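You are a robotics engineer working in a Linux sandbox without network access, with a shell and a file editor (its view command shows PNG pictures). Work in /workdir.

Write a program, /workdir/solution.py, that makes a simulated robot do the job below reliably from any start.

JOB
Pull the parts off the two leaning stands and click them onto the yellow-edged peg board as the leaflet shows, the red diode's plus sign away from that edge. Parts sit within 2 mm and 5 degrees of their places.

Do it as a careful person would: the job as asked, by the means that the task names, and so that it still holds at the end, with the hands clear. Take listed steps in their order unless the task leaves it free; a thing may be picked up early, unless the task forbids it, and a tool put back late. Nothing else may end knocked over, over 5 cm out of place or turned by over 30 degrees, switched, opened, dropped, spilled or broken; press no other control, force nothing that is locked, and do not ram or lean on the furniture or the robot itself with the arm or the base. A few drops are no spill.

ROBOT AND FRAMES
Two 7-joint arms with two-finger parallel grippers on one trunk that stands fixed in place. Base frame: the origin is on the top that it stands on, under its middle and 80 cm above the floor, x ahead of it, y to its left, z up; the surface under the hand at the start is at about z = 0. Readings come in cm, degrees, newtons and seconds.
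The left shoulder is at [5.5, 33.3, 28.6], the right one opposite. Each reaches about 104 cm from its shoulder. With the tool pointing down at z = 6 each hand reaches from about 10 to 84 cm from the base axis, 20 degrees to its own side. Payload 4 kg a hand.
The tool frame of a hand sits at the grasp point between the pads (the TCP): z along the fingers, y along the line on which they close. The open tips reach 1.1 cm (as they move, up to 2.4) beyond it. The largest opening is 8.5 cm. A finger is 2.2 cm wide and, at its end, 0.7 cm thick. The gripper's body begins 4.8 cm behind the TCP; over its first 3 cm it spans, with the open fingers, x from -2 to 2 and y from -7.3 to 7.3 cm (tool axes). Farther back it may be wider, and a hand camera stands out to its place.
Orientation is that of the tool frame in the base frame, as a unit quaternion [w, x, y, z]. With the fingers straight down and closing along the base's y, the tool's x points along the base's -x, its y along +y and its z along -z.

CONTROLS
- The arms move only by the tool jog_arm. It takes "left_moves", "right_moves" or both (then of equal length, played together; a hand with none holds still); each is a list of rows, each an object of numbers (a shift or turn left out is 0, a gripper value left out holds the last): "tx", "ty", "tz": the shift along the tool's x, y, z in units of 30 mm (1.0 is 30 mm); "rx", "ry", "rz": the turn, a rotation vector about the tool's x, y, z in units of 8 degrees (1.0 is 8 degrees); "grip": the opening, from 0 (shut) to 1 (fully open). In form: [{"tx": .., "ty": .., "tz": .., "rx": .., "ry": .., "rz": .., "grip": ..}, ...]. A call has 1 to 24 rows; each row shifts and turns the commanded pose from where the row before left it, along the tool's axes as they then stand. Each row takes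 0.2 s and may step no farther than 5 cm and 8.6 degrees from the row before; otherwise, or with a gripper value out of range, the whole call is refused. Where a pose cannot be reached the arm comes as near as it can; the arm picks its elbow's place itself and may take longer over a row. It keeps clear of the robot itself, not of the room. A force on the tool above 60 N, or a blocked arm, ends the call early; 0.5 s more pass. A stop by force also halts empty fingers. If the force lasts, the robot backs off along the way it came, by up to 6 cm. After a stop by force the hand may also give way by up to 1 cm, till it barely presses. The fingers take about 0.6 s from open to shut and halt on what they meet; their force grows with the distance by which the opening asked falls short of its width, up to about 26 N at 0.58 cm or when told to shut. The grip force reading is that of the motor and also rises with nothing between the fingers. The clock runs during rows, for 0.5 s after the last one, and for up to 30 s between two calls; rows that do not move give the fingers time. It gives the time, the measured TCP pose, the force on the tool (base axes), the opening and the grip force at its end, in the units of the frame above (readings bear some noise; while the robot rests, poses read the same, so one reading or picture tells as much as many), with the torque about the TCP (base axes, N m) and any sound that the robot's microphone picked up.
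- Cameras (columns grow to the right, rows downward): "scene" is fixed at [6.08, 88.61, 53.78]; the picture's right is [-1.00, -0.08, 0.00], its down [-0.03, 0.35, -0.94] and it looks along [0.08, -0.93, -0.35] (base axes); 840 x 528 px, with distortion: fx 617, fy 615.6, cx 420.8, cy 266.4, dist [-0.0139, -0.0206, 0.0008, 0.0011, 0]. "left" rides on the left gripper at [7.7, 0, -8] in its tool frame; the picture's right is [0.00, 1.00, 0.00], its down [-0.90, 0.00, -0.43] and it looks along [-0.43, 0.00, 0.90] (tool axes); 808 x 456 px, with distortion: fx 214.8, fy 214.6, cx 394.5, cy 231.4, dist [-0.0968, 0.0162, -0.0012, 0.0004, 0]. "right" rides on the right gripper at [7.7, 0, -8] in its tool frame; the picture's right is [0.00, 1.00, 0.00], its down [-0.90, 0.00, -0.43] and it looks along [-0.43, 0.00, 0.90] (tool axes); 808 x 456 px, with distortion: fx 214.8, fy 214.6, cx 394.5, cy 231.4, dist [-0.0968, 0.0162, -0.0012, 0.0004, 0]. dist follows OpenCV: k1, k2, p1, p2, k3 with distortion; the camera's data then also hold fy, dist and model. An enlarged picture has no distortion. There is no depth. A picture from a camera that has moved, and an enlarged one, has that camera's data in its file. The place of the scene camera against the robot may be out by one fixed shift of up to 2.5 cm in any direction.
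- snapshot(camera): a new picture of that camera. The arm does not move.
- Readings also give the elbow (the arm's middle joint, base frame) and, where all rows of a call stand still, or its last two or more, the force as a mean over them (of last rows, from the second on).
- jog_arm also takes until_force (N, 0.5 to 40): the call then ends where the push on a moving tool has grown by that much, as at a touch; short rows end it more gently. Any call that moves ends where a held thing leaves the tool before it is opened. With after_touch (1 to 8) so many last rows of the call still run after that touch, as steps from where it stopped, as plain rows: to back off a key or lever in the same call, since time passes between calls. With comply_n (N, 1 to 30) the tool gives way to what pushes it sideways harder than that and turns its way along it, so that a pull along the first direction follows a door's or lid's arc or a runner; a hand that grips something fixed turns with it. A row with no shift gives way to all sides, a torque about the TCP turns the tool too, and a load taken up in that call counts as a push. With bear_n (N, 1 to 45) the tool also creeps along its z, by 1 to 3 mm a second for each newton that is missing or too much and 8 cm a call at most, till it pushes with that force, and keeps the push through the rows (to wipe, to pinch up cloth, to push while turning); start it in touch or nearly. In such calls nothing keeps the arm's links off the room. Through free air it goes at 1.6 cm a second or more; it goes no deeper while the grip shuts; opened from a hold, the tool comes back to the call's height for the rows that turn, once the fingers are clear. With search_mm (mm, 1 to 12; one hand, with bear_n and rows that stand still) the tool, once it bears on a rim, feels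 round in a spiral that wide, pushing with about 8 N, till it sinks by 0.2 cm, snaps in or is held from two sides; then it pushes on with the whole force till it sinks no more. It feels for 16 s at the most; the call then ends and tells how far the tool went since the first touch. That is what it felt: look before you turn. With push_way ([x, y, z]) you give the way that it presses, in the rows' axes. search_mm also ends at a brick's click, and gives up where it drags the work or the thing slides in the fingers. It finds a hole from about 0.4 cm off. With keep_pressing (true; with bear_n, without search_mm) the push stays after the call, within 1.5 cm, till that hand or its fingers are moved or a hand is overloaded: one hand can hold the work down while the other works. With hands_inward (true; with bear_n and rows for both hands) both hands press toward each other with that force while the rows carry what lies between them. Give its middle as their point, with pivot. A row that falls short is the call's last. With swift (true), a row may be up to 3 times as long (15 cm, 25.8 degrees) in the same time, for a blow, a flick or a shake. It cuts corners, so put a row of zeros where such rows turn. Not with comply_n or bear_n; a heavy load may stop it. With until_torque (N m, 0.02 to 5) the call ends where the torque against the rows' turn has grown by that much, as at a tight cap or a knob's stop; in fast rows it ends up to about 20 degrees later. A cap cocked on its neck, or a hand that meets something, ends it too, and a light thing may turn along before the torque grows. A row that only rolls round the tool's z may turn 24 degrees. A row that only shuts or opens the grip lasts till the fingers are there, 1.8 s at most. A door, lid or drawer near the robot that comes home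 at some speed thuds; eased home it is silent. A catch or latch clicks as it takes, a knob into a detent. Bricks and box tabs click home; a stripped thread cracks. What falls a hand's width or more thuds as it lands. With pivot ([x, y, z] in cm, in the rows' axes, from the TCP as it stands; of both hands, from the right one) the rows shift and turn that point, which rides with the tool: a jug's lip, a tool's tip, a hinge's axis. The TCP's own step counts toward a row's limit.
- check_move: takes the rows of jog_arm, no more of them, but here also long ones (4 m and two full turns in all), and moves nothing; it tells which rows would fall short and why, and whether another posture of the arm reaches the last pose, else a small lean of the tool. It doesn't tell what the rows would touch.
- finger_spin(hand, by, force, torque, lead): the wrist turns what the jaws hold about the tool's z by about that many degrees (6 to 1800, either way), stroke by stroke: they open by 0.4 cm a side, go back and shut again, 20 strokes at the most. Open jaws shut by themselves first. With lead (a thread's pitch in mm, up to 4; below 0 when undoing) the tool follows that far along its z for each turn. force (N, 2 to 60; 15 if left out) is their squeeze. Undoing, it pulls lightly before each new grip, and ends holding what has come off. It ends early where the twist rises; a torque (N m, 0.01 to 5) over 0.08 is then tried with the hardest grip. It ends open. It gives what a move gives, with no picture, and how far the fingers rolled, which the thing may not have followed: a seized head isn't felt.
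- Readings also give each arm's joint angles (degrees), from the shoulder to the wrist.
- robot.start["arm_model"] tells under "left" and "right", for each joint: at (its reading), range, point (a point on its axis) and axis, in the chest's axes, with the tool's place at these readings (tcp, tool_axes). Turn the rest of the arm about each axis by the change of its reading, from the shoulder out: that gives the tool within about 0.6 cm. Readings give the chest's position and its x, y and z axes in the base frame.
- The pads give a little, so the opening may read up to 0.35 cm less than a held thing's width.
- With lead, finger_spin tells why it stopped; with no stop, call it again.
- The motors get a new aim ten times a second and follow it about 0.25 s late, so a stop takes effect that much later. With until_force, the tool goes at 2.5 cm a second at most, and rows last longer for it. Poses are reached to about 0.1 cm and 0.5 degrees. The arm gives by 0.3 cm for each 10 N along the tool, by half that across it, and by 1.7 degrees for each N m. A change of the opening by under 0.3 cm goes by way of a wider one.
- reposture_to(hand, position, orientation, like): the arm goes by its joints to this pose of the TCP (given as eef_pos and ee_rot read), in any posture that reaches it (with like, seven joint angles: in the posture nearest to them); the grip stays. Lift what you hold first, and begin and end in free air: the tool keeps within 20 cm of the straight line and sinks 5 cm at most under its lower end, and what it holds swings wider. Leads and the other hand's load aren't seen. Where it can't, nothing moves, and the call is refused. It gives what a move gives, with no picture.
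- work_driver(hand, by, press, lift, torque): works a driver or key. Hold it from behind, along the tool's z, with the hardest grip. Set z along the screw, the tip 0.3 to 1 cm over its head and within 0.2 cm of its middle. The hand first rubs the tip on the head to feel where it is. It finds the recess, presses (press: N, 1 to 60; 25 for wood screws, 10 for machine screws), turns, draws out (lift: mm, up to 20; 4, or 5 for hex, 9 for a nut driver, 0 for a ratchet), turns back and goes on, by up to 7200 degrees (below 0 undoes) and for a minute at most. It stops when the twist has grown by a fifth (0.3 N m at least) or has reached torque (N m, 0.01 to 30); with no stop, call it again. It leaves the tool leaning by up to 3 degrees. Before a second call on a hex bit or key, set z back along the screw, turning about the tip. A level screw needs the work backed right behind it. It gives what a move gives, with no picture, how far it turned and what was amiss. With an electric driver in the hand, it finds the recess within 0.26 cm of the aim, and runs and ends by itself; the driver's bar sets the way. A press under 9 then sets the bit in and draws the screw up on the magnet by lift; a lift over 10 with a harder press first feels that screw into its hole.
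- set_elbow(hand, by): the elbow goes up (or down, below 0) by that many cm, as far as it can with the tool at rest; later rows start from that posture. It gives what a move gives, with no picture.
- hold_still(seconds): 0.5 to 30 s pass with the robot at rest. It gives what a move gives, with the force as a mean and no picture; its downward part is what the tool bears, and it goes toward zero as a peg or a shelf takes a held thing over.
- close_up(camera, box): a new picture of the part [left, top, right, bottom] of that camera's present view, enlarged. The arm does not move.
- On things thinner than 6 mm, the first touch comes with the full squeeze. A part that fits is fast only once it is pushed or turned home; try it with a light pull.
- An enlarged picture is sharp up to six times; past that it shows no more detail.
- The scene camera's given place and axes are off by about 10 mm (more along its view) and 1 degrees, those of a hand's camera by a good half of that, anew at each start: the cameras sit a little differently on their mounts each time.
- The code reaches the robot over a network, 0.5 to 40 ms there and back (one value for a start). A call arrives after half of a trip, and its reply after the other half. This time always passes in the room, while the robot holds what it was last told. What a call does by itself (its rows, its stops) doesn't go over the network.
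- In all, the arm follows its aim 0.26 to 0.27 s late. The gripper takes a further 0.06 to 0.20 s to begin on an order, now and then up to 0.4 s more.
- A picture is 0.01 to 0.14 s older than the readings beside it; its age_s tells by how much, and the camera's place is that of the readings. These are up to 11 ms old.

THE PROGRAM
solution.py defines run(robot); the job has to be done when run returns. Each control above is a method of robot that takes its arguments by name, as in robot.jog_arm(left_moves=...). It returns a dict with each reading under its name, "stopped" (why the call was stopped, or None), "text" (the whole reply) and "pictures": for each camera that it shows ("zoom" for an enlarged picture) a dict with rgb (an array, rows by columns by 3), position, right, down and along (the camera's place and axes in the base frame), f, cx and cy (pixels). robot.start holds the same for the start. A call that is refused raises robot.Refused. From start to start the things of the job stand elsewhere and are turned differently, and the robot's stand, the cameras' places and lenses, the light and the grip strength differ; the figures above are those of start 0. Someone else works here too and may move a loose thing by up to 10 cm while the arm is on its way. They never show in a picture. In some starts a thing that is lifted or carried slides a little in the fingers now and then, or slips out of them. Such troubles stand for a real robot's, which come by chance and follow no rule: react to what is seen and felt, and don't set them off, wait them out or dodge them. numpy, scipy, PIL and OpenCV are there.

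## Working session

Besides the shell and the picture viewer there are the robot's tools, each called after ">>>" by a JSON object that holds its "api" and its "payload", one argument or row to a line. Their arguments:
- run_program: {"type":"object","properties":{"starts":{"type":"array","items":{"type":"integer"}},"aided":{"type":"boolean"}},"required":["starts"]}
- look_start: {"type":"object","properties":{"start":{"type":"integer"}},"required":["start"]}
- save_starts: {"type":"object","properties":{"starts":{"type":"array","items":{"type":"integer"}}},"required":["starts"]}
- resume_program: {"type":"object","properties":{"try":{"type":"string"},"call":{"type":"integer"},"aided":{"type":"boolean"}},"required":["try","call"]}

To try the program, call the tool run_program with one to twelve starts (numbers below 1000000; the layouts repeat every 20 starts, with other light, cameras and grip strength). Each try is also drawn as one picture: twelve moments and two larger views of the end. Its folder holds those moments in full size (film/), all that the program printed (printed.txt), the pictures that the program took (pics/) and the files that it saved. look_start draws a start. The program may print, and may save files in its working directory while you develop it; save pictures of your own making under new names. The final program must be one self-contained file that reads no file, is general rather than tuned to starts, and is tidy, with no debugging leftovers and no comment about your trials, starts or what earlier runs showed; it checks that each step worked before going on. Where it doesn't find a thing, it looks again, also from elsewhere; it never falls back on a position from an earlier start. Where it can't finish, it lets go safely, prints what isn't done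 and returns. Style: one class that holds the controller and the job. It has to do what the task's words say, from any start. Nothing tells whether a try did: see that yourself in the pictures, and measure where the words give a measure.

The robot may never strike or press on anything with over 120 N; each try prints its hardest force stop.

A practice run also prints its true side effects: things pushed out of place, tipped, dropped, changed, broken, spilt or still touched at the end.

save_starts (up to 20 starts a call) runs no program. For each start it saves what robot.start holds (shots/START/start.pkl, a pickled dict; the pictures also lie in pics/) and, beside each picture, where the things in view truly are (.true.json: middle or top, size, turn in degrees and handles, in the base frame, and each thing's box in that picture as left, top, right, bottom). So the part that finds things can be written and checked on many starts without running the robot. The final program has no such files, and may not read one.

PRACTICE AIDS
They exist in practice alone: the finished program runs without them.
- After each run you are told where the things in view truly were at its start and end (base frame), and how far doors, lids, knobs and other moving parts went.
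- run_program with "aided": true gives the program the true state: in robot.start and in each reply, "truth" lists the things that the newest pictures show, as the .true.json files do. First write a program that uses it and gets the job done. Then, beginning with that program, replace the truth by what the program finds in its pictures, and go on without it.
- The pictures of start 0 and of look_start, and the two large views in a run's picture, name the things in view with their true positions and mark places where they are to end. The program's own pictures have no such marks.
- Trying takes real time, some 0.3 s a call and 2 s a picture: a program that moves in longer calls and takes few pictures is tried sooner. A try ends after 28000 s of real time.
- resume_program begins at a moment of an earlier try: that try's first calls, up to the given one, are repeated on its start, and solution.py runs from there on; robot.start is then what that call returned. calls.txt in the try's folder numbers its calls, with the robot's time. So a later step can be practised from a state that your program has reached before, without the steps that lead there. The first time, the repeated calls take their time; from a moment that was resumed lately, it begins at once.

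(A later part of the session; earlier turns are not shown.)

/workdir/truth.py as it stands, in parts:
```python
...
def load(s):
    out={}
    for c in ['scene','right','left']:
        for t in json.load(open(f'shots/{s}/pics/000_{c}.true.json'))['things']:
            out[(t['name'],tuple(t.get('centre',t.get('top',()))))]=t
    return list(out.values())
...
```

```bash
cd /workdir; ls; cat base.py; cat util.py; cat kin.py
```

```text
base.py
cal0.py
cal1.py
devlib.py
f0.txt
f1.txt
feas.py
geo.pkl
geo1.py
kin.py
mont.py
pics
runs
shots
solution.py
start0
truth.py
util.py
v
import numpy as np, cv2, time, pickle
from scipy.spatial.transform import Rotation as Rot
np.set_printoptions(precision=2,suppress=True,linewidth=200)
DOWN=np.array([[-1.,0,0],[0,1,0],[0,0,-1]])
def rz(d): return Rot.from_euler('z',d,degrees=True).as_matrix()
def ry(d): return Rot.from_euler('y',d,degrees=True).as_matrix()
def rx(d): return Rot.from_euler('x',d,degrees=True).as_matrix()
def project(pic,P):
    P=np.atleast_2d(np.array(P,float))-pic['position']
    x=P@pic['right']/(P@pic['along']);y=P@pic['down']/(P@pic['along'])
    if 'dist' in pic:
        k1,k2,p1,p2,k3=pic['dist'];r2=x*x+y*y;g=1+k1*r2+k2*r2*r2+k3*r2**3
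        x,y=x*g+2*p1*x*y+p2*(r2+2*x*x),y*g+p1*(r2+2*y*y)+2*p2*x*y
    return np.c_[pic['f']*x+pic['cx'],pic.get('fy',pic['f'])*y+pic['cy']]
CAMR=np.array([[0,1,0],[-0.9031,0,-0.4295],[-0.4295,0,0.9031]]).T
class Dev:
    def __init__(s,robot):
        s.r=robot; s.last=robot.start; s.n=0; s.log=[]
        if 'left_eef_pos' not in s.last: s.last=robot.hold_still(seconds=0.5)
        s.cmd={h:s.pose(h) for h in('left','right')}
    def pose(s,h):
        q=s.last[h+'_ee_rot']
        return np.array(s.last[h+'_eef_pos'],float),Rot.from_quat([q[1],q[2],q[3],q[0]]).as_matrix()
    def rows(s,p0,R0,p1,R1,step=4.0,turn=8.0,grip=None):
        rv=Rot.from_matrix(R0.T@R1).as_rotvec(degrees=True)
        n=max(1,int(np.ceil(max(np.linalg.norm(p1-p0)/step,np.linalg.norm(rv)/turn))))
        out=[];R=R0;dR=Rot.from_rotvec(rv/n,degrees=True).as_matrix()
        for i in range(n):
            t=R.T@(p1-p0)/n/3
            row=dict(tx=t[0],ty=t[1],tz=t[2],rx=rv[0]/n/8,ry=rv[1]/n/8,rz=rv[2]/n/8)
            if grip is not None: row['grip']=grip
            out.append({k:float(v) for k,v in row.items()});R=R@dR
        return out
    def jog(s,h,rows,show=False,tag='',**kw):
        for i in range(0,len(rows),24):
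            s.last=s.r.jog_arm(**{h+'_moves':rows[i:i+24]},**kw)
            p,R=s.cmd[h]
            for r in rows[i:i+24]:
                p=p+R@np.array([r.get(k,0) for k in('tx','ty','tz')])*3
                R=R@Rot.from_rotvec(np.array([r.get(k,0) for k in('rx','ry','rz')])*8,degrees=True).as_matrix()
            s.cmd[h]=(p,R)
            if s.last['stopped'] or 'bear_n' in kw:
                s.cmd[h]=s.pose(h);break
        if show: print(s.last['text'])
        if tag: s.P(h,tag)
        return s.last
    def P(s,h,tag):
        p,R=s.pose(h);L=s.last
        extra=[l for l in L['text'].split('\n') if not l.startswith(('left','right','chest','head','t:'))]
        print(tag,'p',p,'Ft',R.T@np.array(L[h+'_force']),'Tt',R.T@np.array(L[h+'_wrist_torque']),'op',L[h+'_opening'],L[h+'_grasp_force'],'t',L['t'],[e[:110] for e in extra])
    def go(s,h,p,R=None,grip=None,step=4.0,fine=0,**kw):
        p0,R0=s.cmd[h];p=np.array(p,float)
        if R is None:R=R0
        s.jog(h,s.rows(p0,R0,p,R,step=step,grip=grip),**kw)
        for k in range(fine):
            p1,R1=s.pose(h)
            if np.linalg.norm((R.T@(p1-p))[:2])<0.05: break
            p0,R0=s.cmd[h]
            s.jog(h,s.rows(p0,R0,p0+(p-p1)*.7,R0))
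        p1,R1=s.pose(h)
        print('go',h,np.round(p,2),'err',R.T@(p1-p),Rot.from_matrix(R.T@R1).as_rotvec(degrees=True),'F',s.last[h+'_force'],'t',s.last['t'],s.last['stopped'] or '')
    def cam(s,h):
        p,R=s.pose(h);C=R@CAMR;q=s.r.start['pictures'].get(h) if 'pictures' in s.r.start else None
        return dict(position=p+R@np.array([7.7,0,-8]),right=C[:,0],down=C[:,1],along=C[:,2],f=214.8,fy=214.6,cx=394.5,cy=231.4,dist=[-0.0968,0.0162,-0.0012,0.0004,0])
    def keep(s,tag,h,pic):
        g=h if h!='scene' else 'left'; s.log.append(dict(tag=tag,h=h,pic=pic,pose=s.pose(g),opening=s.last[g+'_opening']))
    def snap(s,c,tag=''):
        r=s.r.snapshot(camera=c); s.keep(tag,c,r['pictures'][c]); return r
    def zoom(s,c,box,tag=''):
        r=s.r.close_up(camera=c,box=box); s.keep(tag,c,r['pictures']['zoom']); return r
    def zoomat(s,h,pts,tag=''):
        px=project(s.cam(h),pts)
        box=[int(max(0,px[:,0].min())),int(max(0,px[:,1].min())),int(min(808,px[:,0].max())),int(min(456,px[:,1].max()))]
        return s.zoom(h,box,tag)
    def save(s,name='log.pkl'):
        pickle.dump(s.log,open(name,'wb'))
    def things(s,name):
        return [t for t in s.truth if t['name']==name]
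def cube(c,r): return [np.array(c)+np.array([a,b,z])*r for a in(-1,1) for b in(-1,1) for z in (-.3,.3)]
def unit(v):
    return v / np.linalg.norm(v, axis=-1, keepdims=True)
def wrap(a):
    return (a + np.pi) % (2 * np.pi) - np.pi
class Arm:
    """Forward and inverse kinematics of one arm, for many postures at once."""

    def __init__(self, start, hand):
        model = start["arm_model"][hand]
        origin, axes = np.array(start["chest position"]), np.array(start["chest axes"]).T
        self.at = np.radians(model["at"])
        self.low, self.high = np.radians(model["range"]).T
        self.point = np.array(model["point"]) @ axes.T + origin
        self.axis = unit(np.array(model["axis"]) @ axes.T)
        self.tcp = axes @ model["tcp"] + origin
        self.tool = Rot.from_matrix(axes @ np.array(model["tool_axes"]).T).as_matrix()
        self.shoulder = np.r_[self.point[0, :2], self.point[1, 2]]
        self.cross = np.array([np.cross(np.eye(3), a) for a in self.axis])

    def forward(self, q):
        """Tool positions, tool axes, joint points and joint axes for postures q (n x 7, radians)."""
        R, t = np.tile(np.eye(3), (len(q), 1, 1)), np.zeros((len(q), 3))
        points, axes = [], []
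        for j, K in enumerate(self.cross):
            points.append(R @ self.point[j] + t)
            axes.append(R @ self.axis[j])
            a = (q[:, j] - self.at[j])[:, None, None]
            R = R @ (np.eye(3) + np.sin(a) * K + (1 - np.cos(a)) * (K @ K))
            t = points[-1] - R @ self.point[j]
        return R @ self.tcp + t, R @ self.tool, np.stack(points, 1), np.stack(axes, 1)

    def inverse(self, p, R, q, steps=40):
        """Postures near q that reach the poses p, R, and whether each got there."""
        low, high = self.low + np.radians(3), self.high - np.radians(3)
        q = np.clip(q, low, high)
        for _ in range(steps):
            at, tool, points, axes = self.forward(q)
            error = np.c_[(p - at) / 30, Rot.from_matrix(R @ tool.transpose(0, 2, 1)).as_rotvec()]
            if np.abs(error).max() < 1e-3:
                break
            J = np.concatenate([np.cross(axes, at[:, None] - points) / 30, axes], 2)
            for _ in range(2):
                dq = (J @ np.linalg.solve(J.transpose(0, 2, 1) @ J + 1e-3 * np.eye(6), error[..., None]))[..., 0]
                J = J * ~((q <= low) & (dq < 0) | (q >= high) & (dq > 0))[..., None]
            q = np.clip(q + dq / np.maximum(1, np.abs(dq).max(1, keepdims=True) / 0.4), low, high)
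        return q, np.abs(error).max(1) < 3e-3

    def postures(self, p, R):
        """Elbow-up postures that reach one pose."""
        wrist = p - 31 * R[:, 2] - self.shoulder
        heading = np.arctan2(wrist[1], wrist[0]) * self.axis[0, 2]
        seeds = np.array([[wrap(heading + swing * 0.9), 0.3 + 0.3 * abs(swing), swing, 1.7, -0.4 * swing, 1.2, roll]
                          for swing in (0, -0.7, 0.7, -1.4, 1.4) for roll in (-1.8, 0, 1.8)])
        q, ok = self.inverse(p[None], R[None], seeds)
        return q[ok]
```

```bash
cd /workdir; cat feas.py; cat truth.py; cat mont.py; cat cal1.py
```

```text
from devlib import *
import truth,sys
def pose(p=(0,0,0),R=np.eye(3)):
    T=np.eye(4);T[:3,:3]=R;T[:3,3]=p;return T
def hand_balls(w):
    k=5.4+0.12*w
    b=[(sx*x,sy*y,z,r) for x,y,z,r in((.5,w/2+.7,-1,.8),(.6,w/2+2.3,-2.4,.9),(.9,(k+w/2+2.3)/2,-4.6,1),(1.1,k,-6.7,.95),(1,k-1.3,-8.2,1.1)) for sx in(-1,1) for sy in(-1,1)]
    b+=[(0,0,z,4.) for z in(-12,-15,-18,-21,-24,-27)]+[(0,0,-31,5.),(-4.3,0,-9.3,2.4),(5,0,-11.5,1.3)]
    b+=[(x,s*y,z,2.3) for x,y,z in((7.9,1.2,-9.4),(6,2.8,-15)) for s in(-1,1)]
    return np.array(b)
def boxp(T,lo,hi):
    N=np.r_[T[:3,:3].T,-T[:3,:3].T];d=np.r_[hi,-np.array(lo)]+N@T[:3,3];return np.c_[N,-d]
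def env_clear(P,r,obst):
    out=(P[...,2]-r).min(-1)-1.5
    for O in obst:
        D=P@O[:,:3].T+O[:,3]
        dist=np.where(D.max(-1)>0,np.linalg.norm(np.maximum(D,0),axis=-1)*.9,D.max(-1))
        out=np.minimum(out,(np.maximum(dist,D.max(-1))-r).min(-1))
    return out
def seg(P,a,b):
    a=np.array(a,float);b=np.array(b,float);d=b-a
    t=np.clip(((P-a)*d).sum(-1,keepdims=True)/(d*d).sum(-1,keepdims=True),0,1);return np.linalg.norm(P-a-t*d,axis=-1)
BODY=[((6,33,0),(6,33,28.6),5.2),((6,-33,0),(6,-33,28.6),5.2),((-4,0,7),(7,0,7),4.5),((0,0,0),(-10,0,80),3.)]
def reach(arm,T,w):
    B=hand_balls(w);P=B[:,:3]@T[:3,:3].T+T[:3,3]
    c=min((seg(P,a,b)-B[:,3]-r).min() for a,b,r in BODY)
    if c<1: return -9
    Q=arm.postures(T[:3,3],T[:3,:3])
    if not len(Q): return -8
    pts=arm.forward(Q)[2]
    c2=(seg(P[None],pts[:,None,1],pts[:,None,3])-B[:,3]-4.7).min(1)
    return min(c,c2.max())
PLAN=[('supply',.5,1,90,1),('fuse',4,0,0,1),('sounder',4,3,90,1),('resistor',6,1,90,1),('long',3,6,0,1),('medium',6,5,90,1),('medium',2,0,0,2),('long',1,4,90,2),('diode',6,3,-90,2),('medium',4,5,90,2),('medium',4,1,90,2),('short',5.5,6,0,2),('short',5.5,0,0,2)]
SRC=[('supply',1,.5,1),('fuse',1,4,1),('short',1,3,3.5),('sounder',1,0,6),('resistor',1,2,6),('diode',1,4,6),('long',0,0,2),('long',0,2,2),('medium',0,4,1),('short',0,4,3.5),('medium',0,0,6),('medium',0,2,6),('medium',0,4,6)]
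def grasp(kind,th,flip):
    R=ry(th)@rz(flip)@DOWN;s=np.radians(abs(th))
    if kind=='supply': tip=np.array([.5,1.17,.3+1.1*np.sin(s)])
    else: tip=np.array([0,0,-.5+1.1*np.sin(s)])
    tip[0]-=np.sign(th)*min(1.1,abs(th)/20)*np.cos(s)*.8
    return pose(tip-2.43*R[:,2],R)
def layout(s):
    t=truth.load(s);g=lambda n:[x for x in t if x['name']==n]
    b=g('yellow-edged peg board')[0];Rb=rz(b['yaw']);B=pose(np.r_[b['centre'][:2],1.08]+Rb@[0,.35,0],Rb)
    ll=sorted(g('long link'),key=lambda x:x['centre'][1])[0];r=g('resistor card')[0]
    S=[]
    for x,dx in((ll,3.75),(r,-5.05)):
        S.append(pose(np.r_[x['centre'][:2],8.6]+rz(x['yaw'])@[dx,0,0],rz(x['yaw']-90)@rx(38)))
    lf=g('leaflet');L=pose(np.r_[lf[0]['centre'][:2],0],rz(lf[0]['yaw'])) if lf else pose([max(b['centre'][0]+26,58),b['centre'][1],0],rz(-90))
    return B,S,L
def obstacles(S,L):
    O=[]
    for T in S:
        F=pose(np.r_[T[:2,3],0],T[:3,:3]@rx(-38));n=T[:3,2]
        O.append(np.r_[boxp(F,(-7.1,-10,-1),(7.1,9.4,16.6)),[np.r_[n,-n@T[:3,3]-1.1]]])
    n=L[:3,:3]@rx(62)[:,2]
    O.append(np.r_[boxp(L,(-21,-9.65,-1),(21,9.65,26.5)),[np.r_[n,-n@(L@[0,-9.65,0,1])[:3]]]])
    return O
if __name__=='__main__':
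  PIT=(0,12,-12,25,-25,38,-38)
  for s in map(int,sys.argv[1:]):
    st=pickle.load(open(f'shots/{s}/start.pkl','rb'));arms={h:Arm(st,h) for h in('left','right')}
    B,S,L=layout(s);O=obstacles(S,L)
    def ok(h,T,w,n):
        Bl=hand_balls(w)
        e=env_clear(Bl[:,:3]@T[:3,:3].T+T[:3,3],Bl[:,3],O)
        if e<.4: return 'E'
        r=min(reach(arms[h],T,w),reach(arms[h],pose(n*4)@T,w))
        return '.' if r>1 else 'S' if r!=-8 else 'R'
    picks={}
    for i,(k,si,c,r) in enumerate(SRC):
        P=S[si]@pose([(c-2)*2.8,(r-3.5)*2.8,.76],rz(90))
        picks[i]={(h,th,f):ok(h,P@grasp(k,th,f),3,P[:3,2]) for h in arms for th in PIT for f in(0,180)}
    print('==',s,B[:3,3],[T[:2,3] for T in S])
    for i,p in picks.items():
        if not any(v=='.' and k[1]==0 for k,v in p.items()): print('   pick',SRC[i],[(k[0][0],)+k[1:] for k,v in p.items() if v=='.'][:12])
    for k,c,r,a,lv in PLAN:
        res=[];why=''
        for aa in ((a,a+180) if k in('long','medium','short') else (a,)):
            P=B@pose([(c-3)*2.8,(r-3)*2.8,.11+.65*lv],rz(aa))
            pl={key:ok(key[0],P@grasp(k,*key[1:]),2.8 if k not in('long','medium','short') else 2.2,P[:3,2]) for key in picks[0]}
            why+=''.join(pl.values())+' '
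            for i in picks:
                if SRC[i][0]==k: res+=[(abs(key[1]),key[0][0],i) for key in pl if pl[key]=='.' and picks[i][key]=='.']
        best={i:min([x[:2] for x in res if x[2]==i],default=None) for i in picks if SRC[i][0]==k}
        if any(v is None or v[0]>0 for v in best.values()): print('   ',k,c,r,best,why if not res else '')
import json,pickle,sys
def load(s):
    out={}
    for c in ['scene','right','left']:
        for t in json.load(open(f'shots/{s}/pics/000_{c}.true.json'))['things']:
            out[(t['name'],tuple(t.get('centre',t.get('top',()))))]=t
    return list(out.values())
if __name__=='__main__':
  for s in range(20):
    st=pickle.load(open(f'shots/{s}/start.pkl','rb'))
    print('---',s,'L',st['left_eef_pos'],st['left_ee_rot'],'R',st['right_eef_pos'],st['right_ee_rot'],'chest',st['chest position'],'scene',st['pictures']['scene']['position'], 'f',st['pictures']['right']['f'],st['pictures']['left']['f'])
    for t in sorted(load(s),key=lambda t:(t['name'],t.get('centre',[0,0])[1])):
        print('   ',t['name'],t.get('centre'),t.get('size'),t.get('yaw'),t.get('tilt'), {k:v for k,v in t.items() if k not in('name','centre','size','yaw','tilt','box','foot_top_z')} or '')
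import sys,cv2,numpy as np
def mont(files,out,cols=2,scale=1.0):
    ims=[cv2.imread(f) if isinstance(f,str) else f for f in files]
    ims=[cv2.resize(i,None,fx=scale,fy=scale,interpolation=cv2.INTER_AREA if scale<1 else cv2.INTER_CUBIC) if scale!=1 else i for i in ims]
    h=max(i.shape[0] for i in ims);w=max(i.shape[1] for i in ims)
    rows=(len(ims)+cols-1)//cols
    M=np.zeros((rows*h,cols*w,3),np.uint8)
    for k,i in enumerate(ims):
        if i.ndim==2: i=cv2.cvtColor(i,cv2.COLOR_GRAY2BGR)
        M[(k//cols)*h:(k//cols)*h+i.shape[0],(k%cols)*w:(k%cols)*w+i.shape[1]]=i
    cv2.imwrite(out,M)
if __name__=='__main__':
    mont(sys.argv[4:],sys.argv[1],int(sys.argv[2]),float(sys.argv[3]))
from devlib import *
from scipy.optimize import least_squares
from mont import mont
def campose(pic,corr):
    C=np.c_[pic['right'],pic['down'],pic['along']]
    u,_,v=np.linalg.svd(C);C=u@v
    return pic['position']+C@corr[:3], C@Rot.from_rotvec(corr[3:6]).as_matrix()
def proj(pic,corr,P):
    p,C=campose(pic,corr);q=(P-p)@C
    return q[:,:2]/q[:,2:]*pic['f']+[pic['cx']-.5,pic['cy']-.5]
def bw(b,uv,z=0): return np.c_[uv,np.zeros(len(uv))+z]@Rot.from_euler('ZYX',b[3:6]).as_matrix().T+b[:3]
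def ortho(pic,corr,b,half=12,S=20,z=0,c=(0,0),hy=None):
    hy=hy or half
    U,V=np.meshgrid(np.arange(-half*S,half*S+1)/S+c[0],np.arange(-hy*S,hy*S+1)/S+c[1])
    m=proj(pic,corr,bw(b,np.c_[U.ravel(),V.ravel()],z)).reshape(*U.shape,2).astype(np.float32)
    return cv2.remap(pic['rgb'],m[...,0],m[...,1],cv2.INTER_CUBIC)
S=20
g=np.arange(-26,27)/S;U,V=np.meshgrid(g,g)
oc=np.maximum(np.maximum(abs(U),abs(V)),(abs(U)+abs(V))/2**.5)
T=np.exp(-((oc-0.97)/0.07)**2).astype(np.float32)
def fit(log,holes,b,corr,nc,r0=24):
  for it in range(4):
    obs=[];ims=[]
    for l in log:
        o=ortho(l['pic'],corr,b);ims.append(o[...,::-1]);gr=cv2.cvtColor(o,cv2.COLOR_RGB2GRAY).astype(np.float32)
        gr=cv2.morphologyEx(gr,cv2.MORPH_TOPHAT,np.ones((5,5)))
        m=cv2.matchTemplate(gr,T,cv2.TM_CCOEFF_NORMED)
        uv=[];px=[];sc=[]
        r=r0 if it<2 else 5
        for h in holes:
            c=np.round((h+12)*S).astype(int)-26
            w=m[c[1]-r:c[1]+r+1,c[0]-r:c[0]+r+1];y,x=np.unravel_index(w.argmax(),w.shape)
            if min(x,y)==0 or max(x,y)==2*r or w.max()<.35: continue
            dx=(w[y,x+1]-w[y,x-1])/2/(2*w[y,x]-w[y,x+1]-w[y,x-1]);dy=(w[y+1,x]-w[y-1,x])/2/(2*w[y,x]-w[y+1,x]-w[y-1,x])
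            f=(c+26+[x-r+dx,y-r+dy])/S-12
            uv.append(h);px.append(proj(l['pic'],corr,bw(b,f[None]))[0]);sc.append(w.max())
        obs.append((np.array(uv).reshape(-1,2),np.array(px).reshape(-1,2)));print(len(uv),np.mean(sc).round(2),end='; ')
    def res(x):
        c=x[6:] if nc else corr
        return np.concatenate([(proj(l['pic'],c,bw(x[:6],uv))-px).ravel() for l,(uv,px) in zip(log,obs)])
    s=least_squares(res,np.r_[b,corr[:nc]],loss='soft_l1',f_scale=.5)
    print('rms',np.sqrt(np.mean(s.fun**2)).round(3),s.x[:3].round(3).tolist(),np.degrees(s.x[3:6]).round(3),s.x[6:9].round(3),np.degrees(s.x[9:12]).round(3))
    b=s.x[:6];corr=s.x[6:] if nc else corr
  return b,corr
bh=np.array([(i,j) for i in np.arange(-2.5,3) for j in np.arange(-2.5,3)])*2.8
sh=np.array([(i,j) for i in np.arange(-3,4) for j in np.arange(-1.5,2)])*2.8
if __name__=='__main__':
    L=pickle.load(open('runs/011_start13/log.pkl','rb'))
    b,corr=fit([l for l in L if l['tag']=='board'],bh,np.array([31.55,8.04,1.1,np.radians(6),0,0]),np.zeros(6),6)
    M=[l for l in L if l['tag']=='module']
    m,_=fit(M,sh,np.array([35,28.8,8.5,np.radians(-2.5),np.radians(-38),0]),corr,0)
    L5=pickle.load(open('runs/005_start12/log.pkl','rb'))
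    b5,corr5=fit([l for l in L5 if l['tag']=='board'],bh,np.array([36.2,9.3,1.1,np.radians(-2),0,0]),np.array([1,.3,-1.3,0,0,0]),6)
    k,_=fit([l for l in L5 if l['tag'] in('stand','pre','at')],sh,np.array([28,-15.4,8.5,np.radians(8),np.radians(-38),0]),corr5,0)
    pickle.dump((corr,m,corr5,k,b5),open('geo.pkl','wb'))
```

```bash
cd /workdir; cat f0.txt f1.txt | cut -c1-220 | head -150; python -c "
import pickle
s=pickle.load(open('shots/0/start.pkl','rb'))
print(s['arm_model'])
"
```

```text
== 0 [33.95  6.69  1.08] [array([ 27.45, -13.33]), array([23.66, 26.66])]
   pick ('supply', 1, 0.5, 1) []
   pick ('fuse', 1, 4, 1) [('r', 25, 180), ('r', 38, 0), ('r', 38, 180)]
   pick ('short', 1, 3, 3.5) [('r', 12, 180), ('r', 25, 180), ('r', 38, 0), ('r', 38, 180)]
   pick ('sounder', 1, 0, 6) [('l', 38, 0), ('l', 38, 180), ('r', 12, 180), ('r', 25, 0), ('r', 25, 180), ('r', 38, 0), ('r', 38, 180)]
   pick ('long', 0, 0, 2) [('l', 12, 0), ('l', 12, 180), ('l', 25, 0), ('l', 25, 180), ('l', 38, 0), ('l', 38, 180), ('r', 12, 0), ('r', 12, 180), ('r', 25, 0), ('r', 25, 180), ('r', 38, 0), ('r', 38, 180)]
    supply 0.5 1 {0: None} EEEEEEEEEEEEEEEEEEEEEEEEEEEE 
    fuse 4 0 {1: None} ...E..EE..EEER...E..EE..EEE. 
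    sounder 4 3 {3: (12, 'r')} 
    resistor 6 1 {4: None} EEEEEEEEEEEEEEEEEEEEEEEEEEEE 
    long 3 6 {6: (12, 'l'), 7: (0, 'l')} 
    medium 6 5 {8: (12, 'l'), 10: (12, 'l'), 11: (12, 'l'), 12: (12, 'l')} 
    long 1 4 {6: (12, 'l'), 7: (0, 'l')} 
    diode 6 3 {5: None} EEEEEEEEEEEEEEEEEEEEEEEEEEEE 
    short 5.5 6 {2: (12, 'r'), 9: (0, 'l')} 
    short 5.5 0 {2: (12, 'r'), 9: (0, 'l')} 
== 1 [36.65 36.51  1.08] [array([22.62, 14.46]), array([24.65, 56.91])]
   pick ('fuse', 1, 4, 1) [('l', -25, 180)]
   pick ('short', 1, 3, 3.5) [('l', 25, 0), ('l', 25, 180), ('l', 38, 0), ('l', 38, 180), ('l', -38, 0), ('l', -38, 180)]
   pick ('diode', 1, 4, 6) [('l', 25, 0), ('l', 25, 180), ('l', 38, 0), ('l', 38, 180)]
   pick ('medium', 0, 4, 1) [('l', 25, 0), ('l', 25, 180), ('l', 38, 0), ('l', 38, 180), ('r', 25, 0), ('r', 25, 180), ('r', 38, 0), ('r', 38, 180)]
   pick ('short', 0, 4, 3.5) [('l', 12, 0), ('l', 12, 180), ('l', 25, 0), ('l', 25, 180), ('l', 38, 0), ('l', 38, 180), ('r', 12, 0), ('r', 12, 180), ('r', 25, 0), ('r', 25, 180), ('r', 38, 0), ('r', 38, 180)]
    supply 0.5 1 {0: None} EEEEEEEEEEEEEEEEEEEEEEEEEEEE 
    fuse 4 0 {1: (25, 'l')} 
    resistor 6 1 {4: (25, 'l')} 
    long 3 6 {6: (25, 'r'), 7: (12, 'l')} 
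    medium 6 5 {8: (25, 'l'), 10: (0, 'r'), 11: (0, 'r'), 12: (0, 'l')} 
    medium 2 0 {8: (25, 'r'), 10: (12, 'r'), 11: (12, 'l'), 12: (12, 'l')} 
    long 1 4 {6: (38, 'l'), 7: (12, 'l')} 
    diode 6 3 {5: None} ......EE..EE........EERREERR 
    medium 4 5 {8: (25, 'l'), 10: (25, 'l'), 11: (12, 'l'), 12: (0, 'l')} 
    medium 4 1 {8: (25, 'l'), 10: (0, 'r'), 11: (0, 'r'), 12: (0, 'l')} 
    short 5.5 6 {2: (25, 'l'), 9: (12, 'l')} 
    short 5.5 0 {2: (38, 'l'), 9: (12, 'r')} 
== 2 [29.55  6.5   1.08] [array([ 28.45, -13.73]), array([37.06, 27.55])]
   pick ('supply', 1, 0.5, 1) [('l', 38, 0), ('l', 38, 180), ('r', 12, 0), ('r', 12, 180), ('r', 25, 0), ('r', 25, 180), ('r', 38, 0), ('r', 38, 180)]
    supply 0.5 1 {0: (12, 'r')} 
    resistor 6 1 {4: None} EEEEEEEEEEEEEEEEEEEEEEEEEEEE 
    medium 6 5 {8: None, 10: None, 11: None, 12: None} EEEEEEEEEEEEEEEEEEEEEEEEEEEE EEEEEEEEEEEEEEEEEEEEEEEEEEEE 
    diode 6 3 {5: None} EEEEEEEEEEEEEEEEEEEEEEEEEEEE 
    short 5.5 6 {2: (12, 'r'), 9: (12, 'l')} 
== 3 [31.45 32.26  1.08] [array([33.43,  9.79]), array([33.35, 53.98])]
   pick ('fuse', 1, 4, 1) [('l', 38, 0), ('l', 38, 180)]
   pick ('short', 1, 3, 3.5) [('l', 25, 0), ('l', 25, 180), ('l', 38, 0), ('l', 38, 180)]
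   pick ('diode', 1, 4, 6) [('l', 12, 0), ('l', 12, 180), ('l', 25, 0), ('l', 25, 180), ('l', 38, 0), ('l', 38, 180)]
    supply 0.5 1 {0: (12, 'l')} 
    fuse 4 0 {1: (38, 'l')} 
    resistor 6 1 {4: (12, 'l')} 
    medium 6 5 {8: (38, 'r'), 10: (38, 'r'), 11: (38, 'r'), 12: (38, 'r')} 
    long 1 4 {6: (25, 'l'), 7: (0, 'l')} 
    diode 6 3 {5: None} ..RREERREESSEE....EE..EESSEE 
    short 5.5 6 {2: (25, 'l'), 9: (12, 'l')} 
    short 5.5 0 {2: (25, 'l'), 9: (0, 'r')} 
== 4 [22.85 25.57  1.08] [array([19.44,  4.93]), array([23.36, 46.85])]
   pick ('supply', 1, 0.5, 1) [('l', -25, 0), ('l', -25, 180), ('l', -38, 180)]
   pick ('fuse', 1, 4, 1) []
   pick ('short', 1, 3, 3.5) []
   pick ('sounder', 1, 0, 6) [('l', 25, 0), ('l', 25, 180), ('l', 38, 0), ('l', 38, 180)]
   pick ('resistor', 1, 2, 6) [('l', 25, 0), ('l', 25, 180), ('l', 38, 0), ('l', 38, 180)]
   pick ('diode', 1, 4, 6) [('l', 38, 0), ('l', 38, 180)]
   pick ('long', 0, 0, 2) [('l', 12, 0), ('l', 12, 180), ('l', 25, 0), ('l', 25, 180), ('l', 38, 0), ('l', 38, 180), ('r', 12, 0), ('r', 12, 180), ('r', 25, 0), ('r', 25, 180), ('r', 38, 0), ('r', 38, 180)]
   pick ('long', 0, 2, 2) [('l', 25, 180), ('l', 38, 0), ('l', 38, 180), ('r', 25, 180), ('r', 38, 0), ('r', 38, 180)]
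   pick ('medium', 0, 4, 1) []
   pick ('short', 0, 4, 3.5) [('l', 25, 0), ('l', 25, 180), ('l', 38, 0), ('l', 38, 180), ('r', 25, 0), ('r', 25, 180), ('r', 38, 0), ('r', 38, 180)]
   pick ('medium', 0, 2, 6) [('l', 12, 0), ('l', 12, 180), ('l', 25, 0), ('l', 25, 180), ('l', 38, 0), ('l', 38, 180), ('r', 12, 0), ('r', 12, 180), ('r', 25, 0), ('r', 25, 180), ('r', 38, 0), ('r', 38, 180)]
   pick ('medium', 0, 4, 6) [('l', 12, 0), ('l', 12, 180), ('l', 25, 0), ('l', 25, 180), ('l', 38, 0), ('l', 38, 180), ('r', 12, 0), ('r', 12, 180), ('r', 25, 0), ('r', 25, 180), ('r', 38, 0), ('r', 38, 180)]
    supply 0.5 1 {0: (25, 'l')} 
    fuse 4 0 {1: None} ...E...E..EEE....E..RE..EEE. 
    sounder 4 3 {3: None} RRRSRRSS..SS.....S..SS..SS.. 
    resistor 6 1 {4: None} EEEEEEEEEEEEEEEEEEEEEEEEEEEE 
    long 3 6 {6: (12, 'r'), 7: (38, 'l')} 
    medium 6 5 {8: None, 10: (25, 'r'), 11: (25, 'r'), 12: (25, 'r')} 
    medium 2 0 {8: None, 10: (0, 'l'), 11: (12, 'l'), 12: (12, 'l')} 
    long 1 4 {6: (12, 'l'), 7: (25, 'l')} 
    diode 6 3 {5: None} EEEEEEEESSEESSEEEEEEEESSEESS 
    medium 4 5 {8: None, 10: (0, 'r'), 11: (12, 'r'), 12: (12, 'r')} 
    medium 4 1 {8: None, 10: (0, 'r'), 11: (12, 'l'), 12: (12, 'l')} 
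    short 5.5 6 {2: None, 9: None} SSSSSSSSSSSSSSSSSSSSSSSSSSSS SSSSSSSSSSSSSSSSSSSSSSSSSSSS 
    short 5.5 0 {2: None, 9: (25, 'l')} 
== 5 [37.05  6.24  1.08] [array([ 22.55, -15.5 ]), array([28.16, 27.24])]
   pick ('supply', 1, 0.5, 1) []
   pick ('medium', 0, 4, 1) [('l', 25, 0), ('l', 25, 180), ('l', 38, 0), ('l', 38, 180)]
    supply 0.5 1 {0: None} EEEEEEEEEEEERREEEEEEEEEEEE.. 
    resistor 6 1 {4: (25, 'l')} 
    medium 6 5 {8: (25, 'l'), 10: (0, 'l'), 11: (0, 'l'), 12: (0, 'l')} 
    medium 2 0 {8: (25, 'l'), 10: (0, 'l'), 11: (0, 'l'), 12: (0, 'l')} 
    medium 4 5 {8: (25, 'l'), 10: (0, 'l'), 11: (0, 'l'), 12: (0, 'l')} 
    medium 4 1 {8: (25, 'l'), 10: (0, 'l'), 11: (0, 'l'), 12: (0, 'l')} 
    short 5.5 0 {2: (12, 'r'), 9: (12, 'l')} 
== 6 [30.75  5.92  1.08] [array([ 32.84, -14.7 ]), array([35.79, 26.62])]
   pick ('supply', 1, 0.5, 1) [('l', 38, 0), ('l', 38, 180), ('r', 12, 0), ('r', 12, 180), ('r', 25, 0), ('r', 25, 180), ('r', 38, 0), ('r', 38, 180)]
   pick ('fuse', 1, 4, 1) [('l', 38, 0), ('l', 38, 180), ('r', 12, 0), ('r', 12, 180), ('r', 25, 0), ('r', 25, 180), ('r', 38, 0), ('r', 38, 180)]
    supply 0.5 1 {0: (12, 'r')} 
    fuse 4 0 {1: (12, 'r')} 
    medium 6 5 {8: None, 10: None, 11: None, 12: None} EEEEEEEEEEEEEEEEEEEEEEEEEEEE EEEEEEEEEEEEEEEEEEEEEEEEEEEE 
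    diode 6 3 {5: (38, 'l')} 
    short 5.5 6 {2: (12, 'r'), 9: (12, 'l')} 
== 7 [27.85  7.05  1.08] [array([ 28.14, -14.7 ]), array([33.25, 29.18])]
   pick ('supply', 1, 0.5, 1) [('r', 25, 180), ('r', 38, 0), ('r', 38, 180)]
   pick ('fuse', 1, 4, 1) [('r', 12, 180), ('r', 25, 0), ('r', 25, 180), ('r', 38, 0), ('r', 38, 180)]
   pick ('short', 1, 3, 3.5) [('l', 38, 0), ('l', 38, 180), ('r', 12, 0), ('r', 12, 180), ('r', 25, 0), ('r', 25, 180), ('r', 38, 0), ('r', 38, 180)]
    supply 0.5 1 {0: (25, 'r')} 
    fuse 4 0 {1: None} EEEEEEEE..EE..EEEEEEEE..EE.. 
    short 5.5 6 {2: (12, 'r'), 9: (0, 'l')} 
    short 5.5 0 {2: None, 9: None} EEEEEEEEEEEEEEEEEEEEEEEEEEEE EEEEEEEEEEEEEEEEEEEEEEEEEEEE 
== 8 [38.95  6.19  1.08] [array([ 32.94, -13.56]), array([33.49, 26.38])]
   pick ('supply', 1, 0.5, 1) [('r', 25, 180), ('r', 38, 0), ('r', 38, 180)]
    supply 0.5 1 {0: None} EEEE..EE..EEE.EEEE..EE..EEE. 
    resistor 6 1 {4: None} EEEEEEEE..EEE.EEEEEEEE..EEER 
    medium 6 5 {8: None, 10: None, 11: None, 12: None} EEEEEEEEEEEEEEEEEEEEEEEEEEEE EEEEEEEEEEEEEEEEEEEEEEEEEEEE 
    diode 6 3 {5: None} EEEEEEEEEEEEEEEEEEEEEEEEEEEE 
== 9 [33.05  6.02  1.08] [array([ 27.94, -14.63]), array([22.95, 26.18])]
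   pick ('supply', 1, 0.5, 1) []
   pick ('fuse', 1, 4, 1) [('r', 25, 0), ('r', 25, 180), ('r', 38, 0), ('r', 38, 180)]
   pick ('short', 1, 3, 3.5) [('r', 12, 180), ('r', 25, 180), ('r', 38, 0), ('r', 38, 180)]
   pick ('sounder', 1, 0, 6) [('l', 38, 0), ('l', 38, 180), ('r', 12, 180), ('r', 25, 0), ('r', 25, 180), ('r', 38, 0), ('r', 38, 180)]
    supply 0.5 1 {0: None} EEEEEEEEEEEEEEEEEEEEEEEEEEEE 
    fuse 4 0 {1: (25, 'r')} 
    sounder 4 3 {3: (12, 'r')} 
    resistor 6 1 {4: None} EEEEEEEEEEEEEEEEEEEEEEEEEEEE 
    medium 6 5 {8: (12, 'l'), 10: (12, 'l'), 11: (12, 'l'), 12: (12, 'l')} 
    diode 6 3 {5: None} EEEEEEEEEEEEEEEEEEEEEEEEEEEE 
    short 5.5 6 {2: (12, 'r'), 9: (0, 'l')} 
    short 5.5 0 {2: (12, 'r'), 9: (0, 'l')} 
== 10 [30.55  6.79  1.08] [array([ 32.9 , -14.11]), array([33.85, 26.39])]
   pick ('supply', 1, 0.5, 1) [('r', 25, 180), ('r', 38, 0), ('r', 38, 180)]
   pick ('medium', 0, 4, 1) [('l', 12, 0), ('l', 12, 180), ('l', 25, 0), ('l', 25, 180), ('l', 38, 0), ('l', 38, 180), ('r', 38, 0), ('r', 38, 180)]
    supply 0.5 1 {0: None} ....RR.ERREERR.......E..EE.. 
    medium 6 5 {8: None, 10: None, 11: None, 12: None} EEEEEEEEEEEEEEEEEEEEEEEEEEEE EEEEEEEEEEEEEEEEEEEEEEEEEEEE 
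    medium 2 0 {8: (12, 'l'), 10: (0, 'l'), 11: (0, 'l'), 12: (0, 'l')} 
    long 1 4 {6: (12, 'l'), 7: (12, 'l')} 
    diode 6 3 {5: (25, 'l')} 
    medium 4 5 {8: (12, 'l'), 10: (0, 'l'), 11: (0, 'l'), 12: (0, 'l')} 
    medium 4 1 {8: (12, 'l'), 10: (0, 'l'), 11: (0, 'l'), 12: (0, 'l')} 
    short 5.5 6 {2: (12, 'r'), 9: (12, 'l')} 
== 11 [29.35 29.09  1.08] [array([25.14,  9.06]), array([30.1, 53. ])]
   pick ('fuse', 1, 4, 1) []
   pick ('short', 1, 3, 3.5) [('l', 25, 0), ('l', 25, 180), ('l', 38, 0), ('l', 38, 180), ('l', -38, 0), ('l', -38, 180)]
   pick ('diode', 1, 4, 6) [('l', 12, 0), ('l', 12, 180), ('l', 25, 0), ('l', 25, 180), ('l', 38, 0), ('l', 38, 180)]
   pick ('long', 0, 2, 2) [('l', 12, 0), ('l', 12, 180), ('l', 25, 0), ('l', 25, 180), ('l', 38, 0), ('l', 38, 180), ('r', 12, 0), ('r', 12, 180), ('r', 25, 0), ('r', 25, 180), ('r', 38, 0), ('r', 38, 180)]
   pick ('medium', 0, 4, 1) [('l', 25, 180), ('l', 38, 0), ('l', 38, 180), ('r', 25, 180), ('r', 38, 0), ('r', 38, 180)]
   pick ('short', 0, 4, 3.5) [('l', 12, 0), ('l', 12, 180), ('l', 25, 0), ('l', 25, 180), ('l', 38, 0), ('l', 38, 180), ('r', 12, 0), ('r', 12, 180), ('r', 25, 0), ('r', 25, 180), ('r', 38, 0), ('r', 38, 180)]
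    supply 0.5 1 {0: (12, 'l')} 
    fuse 4 0 {1: None} RRRRRR.ERREERR.......ERREERR 
    resistor 6 1 {4: None} EEEEEEEEEEEEEEEEEEEEEEEEEEEE 
    long 3 6 {6: (0, 'r'), 7: (12, 'l')} 
    medium 6 5 {8: (25, 'l'), 10: (25, 'l'), 11: (25, 'l'), 12: (25, 'l')} 
    medium 2 0 {8: (25, 'r'), 10: (0, 'r'), 11: (0, 'r'), 12: (0, 'r')} 
    long 1 4 {6: (0, 'r'), 7: (12, 'l')} 
    diode 6 3 {5: None} EEEEEEEEEEEEEEEEEEEEEEEEEEEE 
{'left': {'at': [-58.23, 33.65, -93.4, 91.82, 33.62, 90.3, 144.35], 'range': [[-175.0, 175.0], [-126.0, 126.0], [-175.0, 175.0], [2.0, 145.0], [-175.0, 175.0], [-117.0, 117.0], [-175.0, 175.0]], 'point': [[6.0, 33.0, -12.83], [5.54, 33.28, 0.0], [11.14, 43.53, 17.52], [16.97, 53.01, 35.38], [33.6, 40.44, 35.87], [42.2, 34.26, 35.93], [42.21, 34.25, 19.19]], 'axis': [[0.0, 0.0, -1.0], [-0.8502, 0.5265, 0.0], [0.2918, 0.4711, 0.8324], [0.488, 0.6752, -0.5532], [0.813, -0.5823, 0.0064], [0.5823, 0.813, 0.0006], [0.0014, -0.0002, -1.0]], 'slides': [False, False, False, False, False, False, False], 'tcp': [42.23, 34.24, 4.98], 'tool_axes': [[-1.0, -0.0006, -0.0014], [-0.0006, 1.0, -0.0002], [0.0014, -0.0002, -1.0]]}, 'right': {'at': [37.88, 17.47, -6.77, 86.34, 2.09, 76.31, 135.16], 'range': [[-175.0, 175.0], [-126.0, 126.0], [-175.0, 175.0], [2.0, 145.0], [-175.0, 175.0], [-117.0, 117.0], [-175.0, 175.0]], 'point': [[6.0, -33.0, -12.83], [6.33, -33.42, 0.0], [11.71, -30.05, 20.07], [16.25, -25.71, 40.16], [30.16, -10.98, 35.25], [37.45, -3.71, 32.74], [37.44, -3.7, 16.0]], 'axis': [[0.0, 0.0, 1.0], [-0.6141, 0.7893, 0.0], [-0.237, -0.1844, -0.9539], [-0.6985, 0.7147, 0.0354], [-0.689, -0.6851, 0.2367], [-0.7051, 0.7091, 0.0], [0.0, -0.0001, 1.0]], 'slides': [False, False, False, False, False, False, False], 'tcp': [37.44, -3.7, 1.79], 'tool_axes': [[-1.0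, 0.0001, 0.0], [0.0001, 1.0, 0.0001], [0.0, 0.0001, -1.0]]}}
```

View /workdir/start0/pics/000_scene.png

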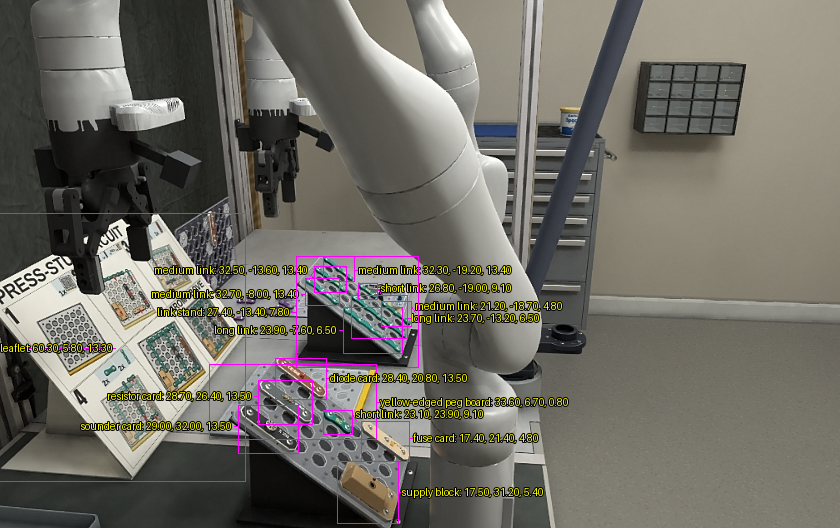

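```bash
cd /workdir; ls runs runs/005_start12 runs/005_start12/film v | head -120; cat runs/005_start12/calls.txt | head -80
```

```text
runs:
002_start12
003_start12
004_start12
005_start12
006_start12
007_start12
008_start13
009_start0
010_start13
011_start13
012_start19

runs/005_start12:
calls.txt
film
film.png
log.pkl
pics
printed.txt
solution.py

runs/005_start12/film:
00_0s.png
01_8s.png
02_14s.png
03_19s.png
04_26s.png
05_32s.png
06_32s.png
07_37s.png
08_43s.png
09_48s.png
10_54s.png
11_56s.png

v:
a.png
b.png
1 1.6 s jog_arm
2 3.3 s jog_arm
3 4.5 s jog_arm
4 4.5 s close_up
5 7.7 s jog_arm
6 8.7 s jog_arm
7 8.7 s close_up
8 13.8 s jog_arm
9 14.8 s jog_arm
10 14.8 s close_up
11 18.5 s jog_arm
12 19.4 s jog_arm
13 19.5 s close_up
14 21.6 s jog_arm
15 22.6 s jog_arm
16 22.6 s close_up
17 25.6 s jog_arm
18 26.5 s jog_arm
19 26.6 s close_up
20 28.3 s jog_arm
21 30.1 s jog_arm
22 30.2 s close_up
23 31.7 s jog_arm
24 32.5 s jog_arm
25 32.5 s close_up
26 33.5 s jog_arm
27 34.2 s jog_arm
28 34.9 s jog_arm
29 35.7 s jog_arm
30 35.7 s close_up
31 36.9 s jog_arm
32 38.0 s jog_arm
33 38.1 s close_up
34 39.2 s jog_arm
35 40.4 s jog_arm
36 41.5 s jog_arm
37 42.6 s jog_arm
38 43.8 s jog_arm
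39 45.0 s jog_arm
40 46.1 s jog_arm
41 47.2 s jog_arm
42 48.4 s jog_arm
43 49.5 s jog_arm
44 50.5 s jog_arm
45 50.5 s close_up
46 52.2 s jog_arm
47 53.6 s jog_arm
48 54.9 s jog_arm
49 55.7 s jog_arm
50 55.7 s close_up
```

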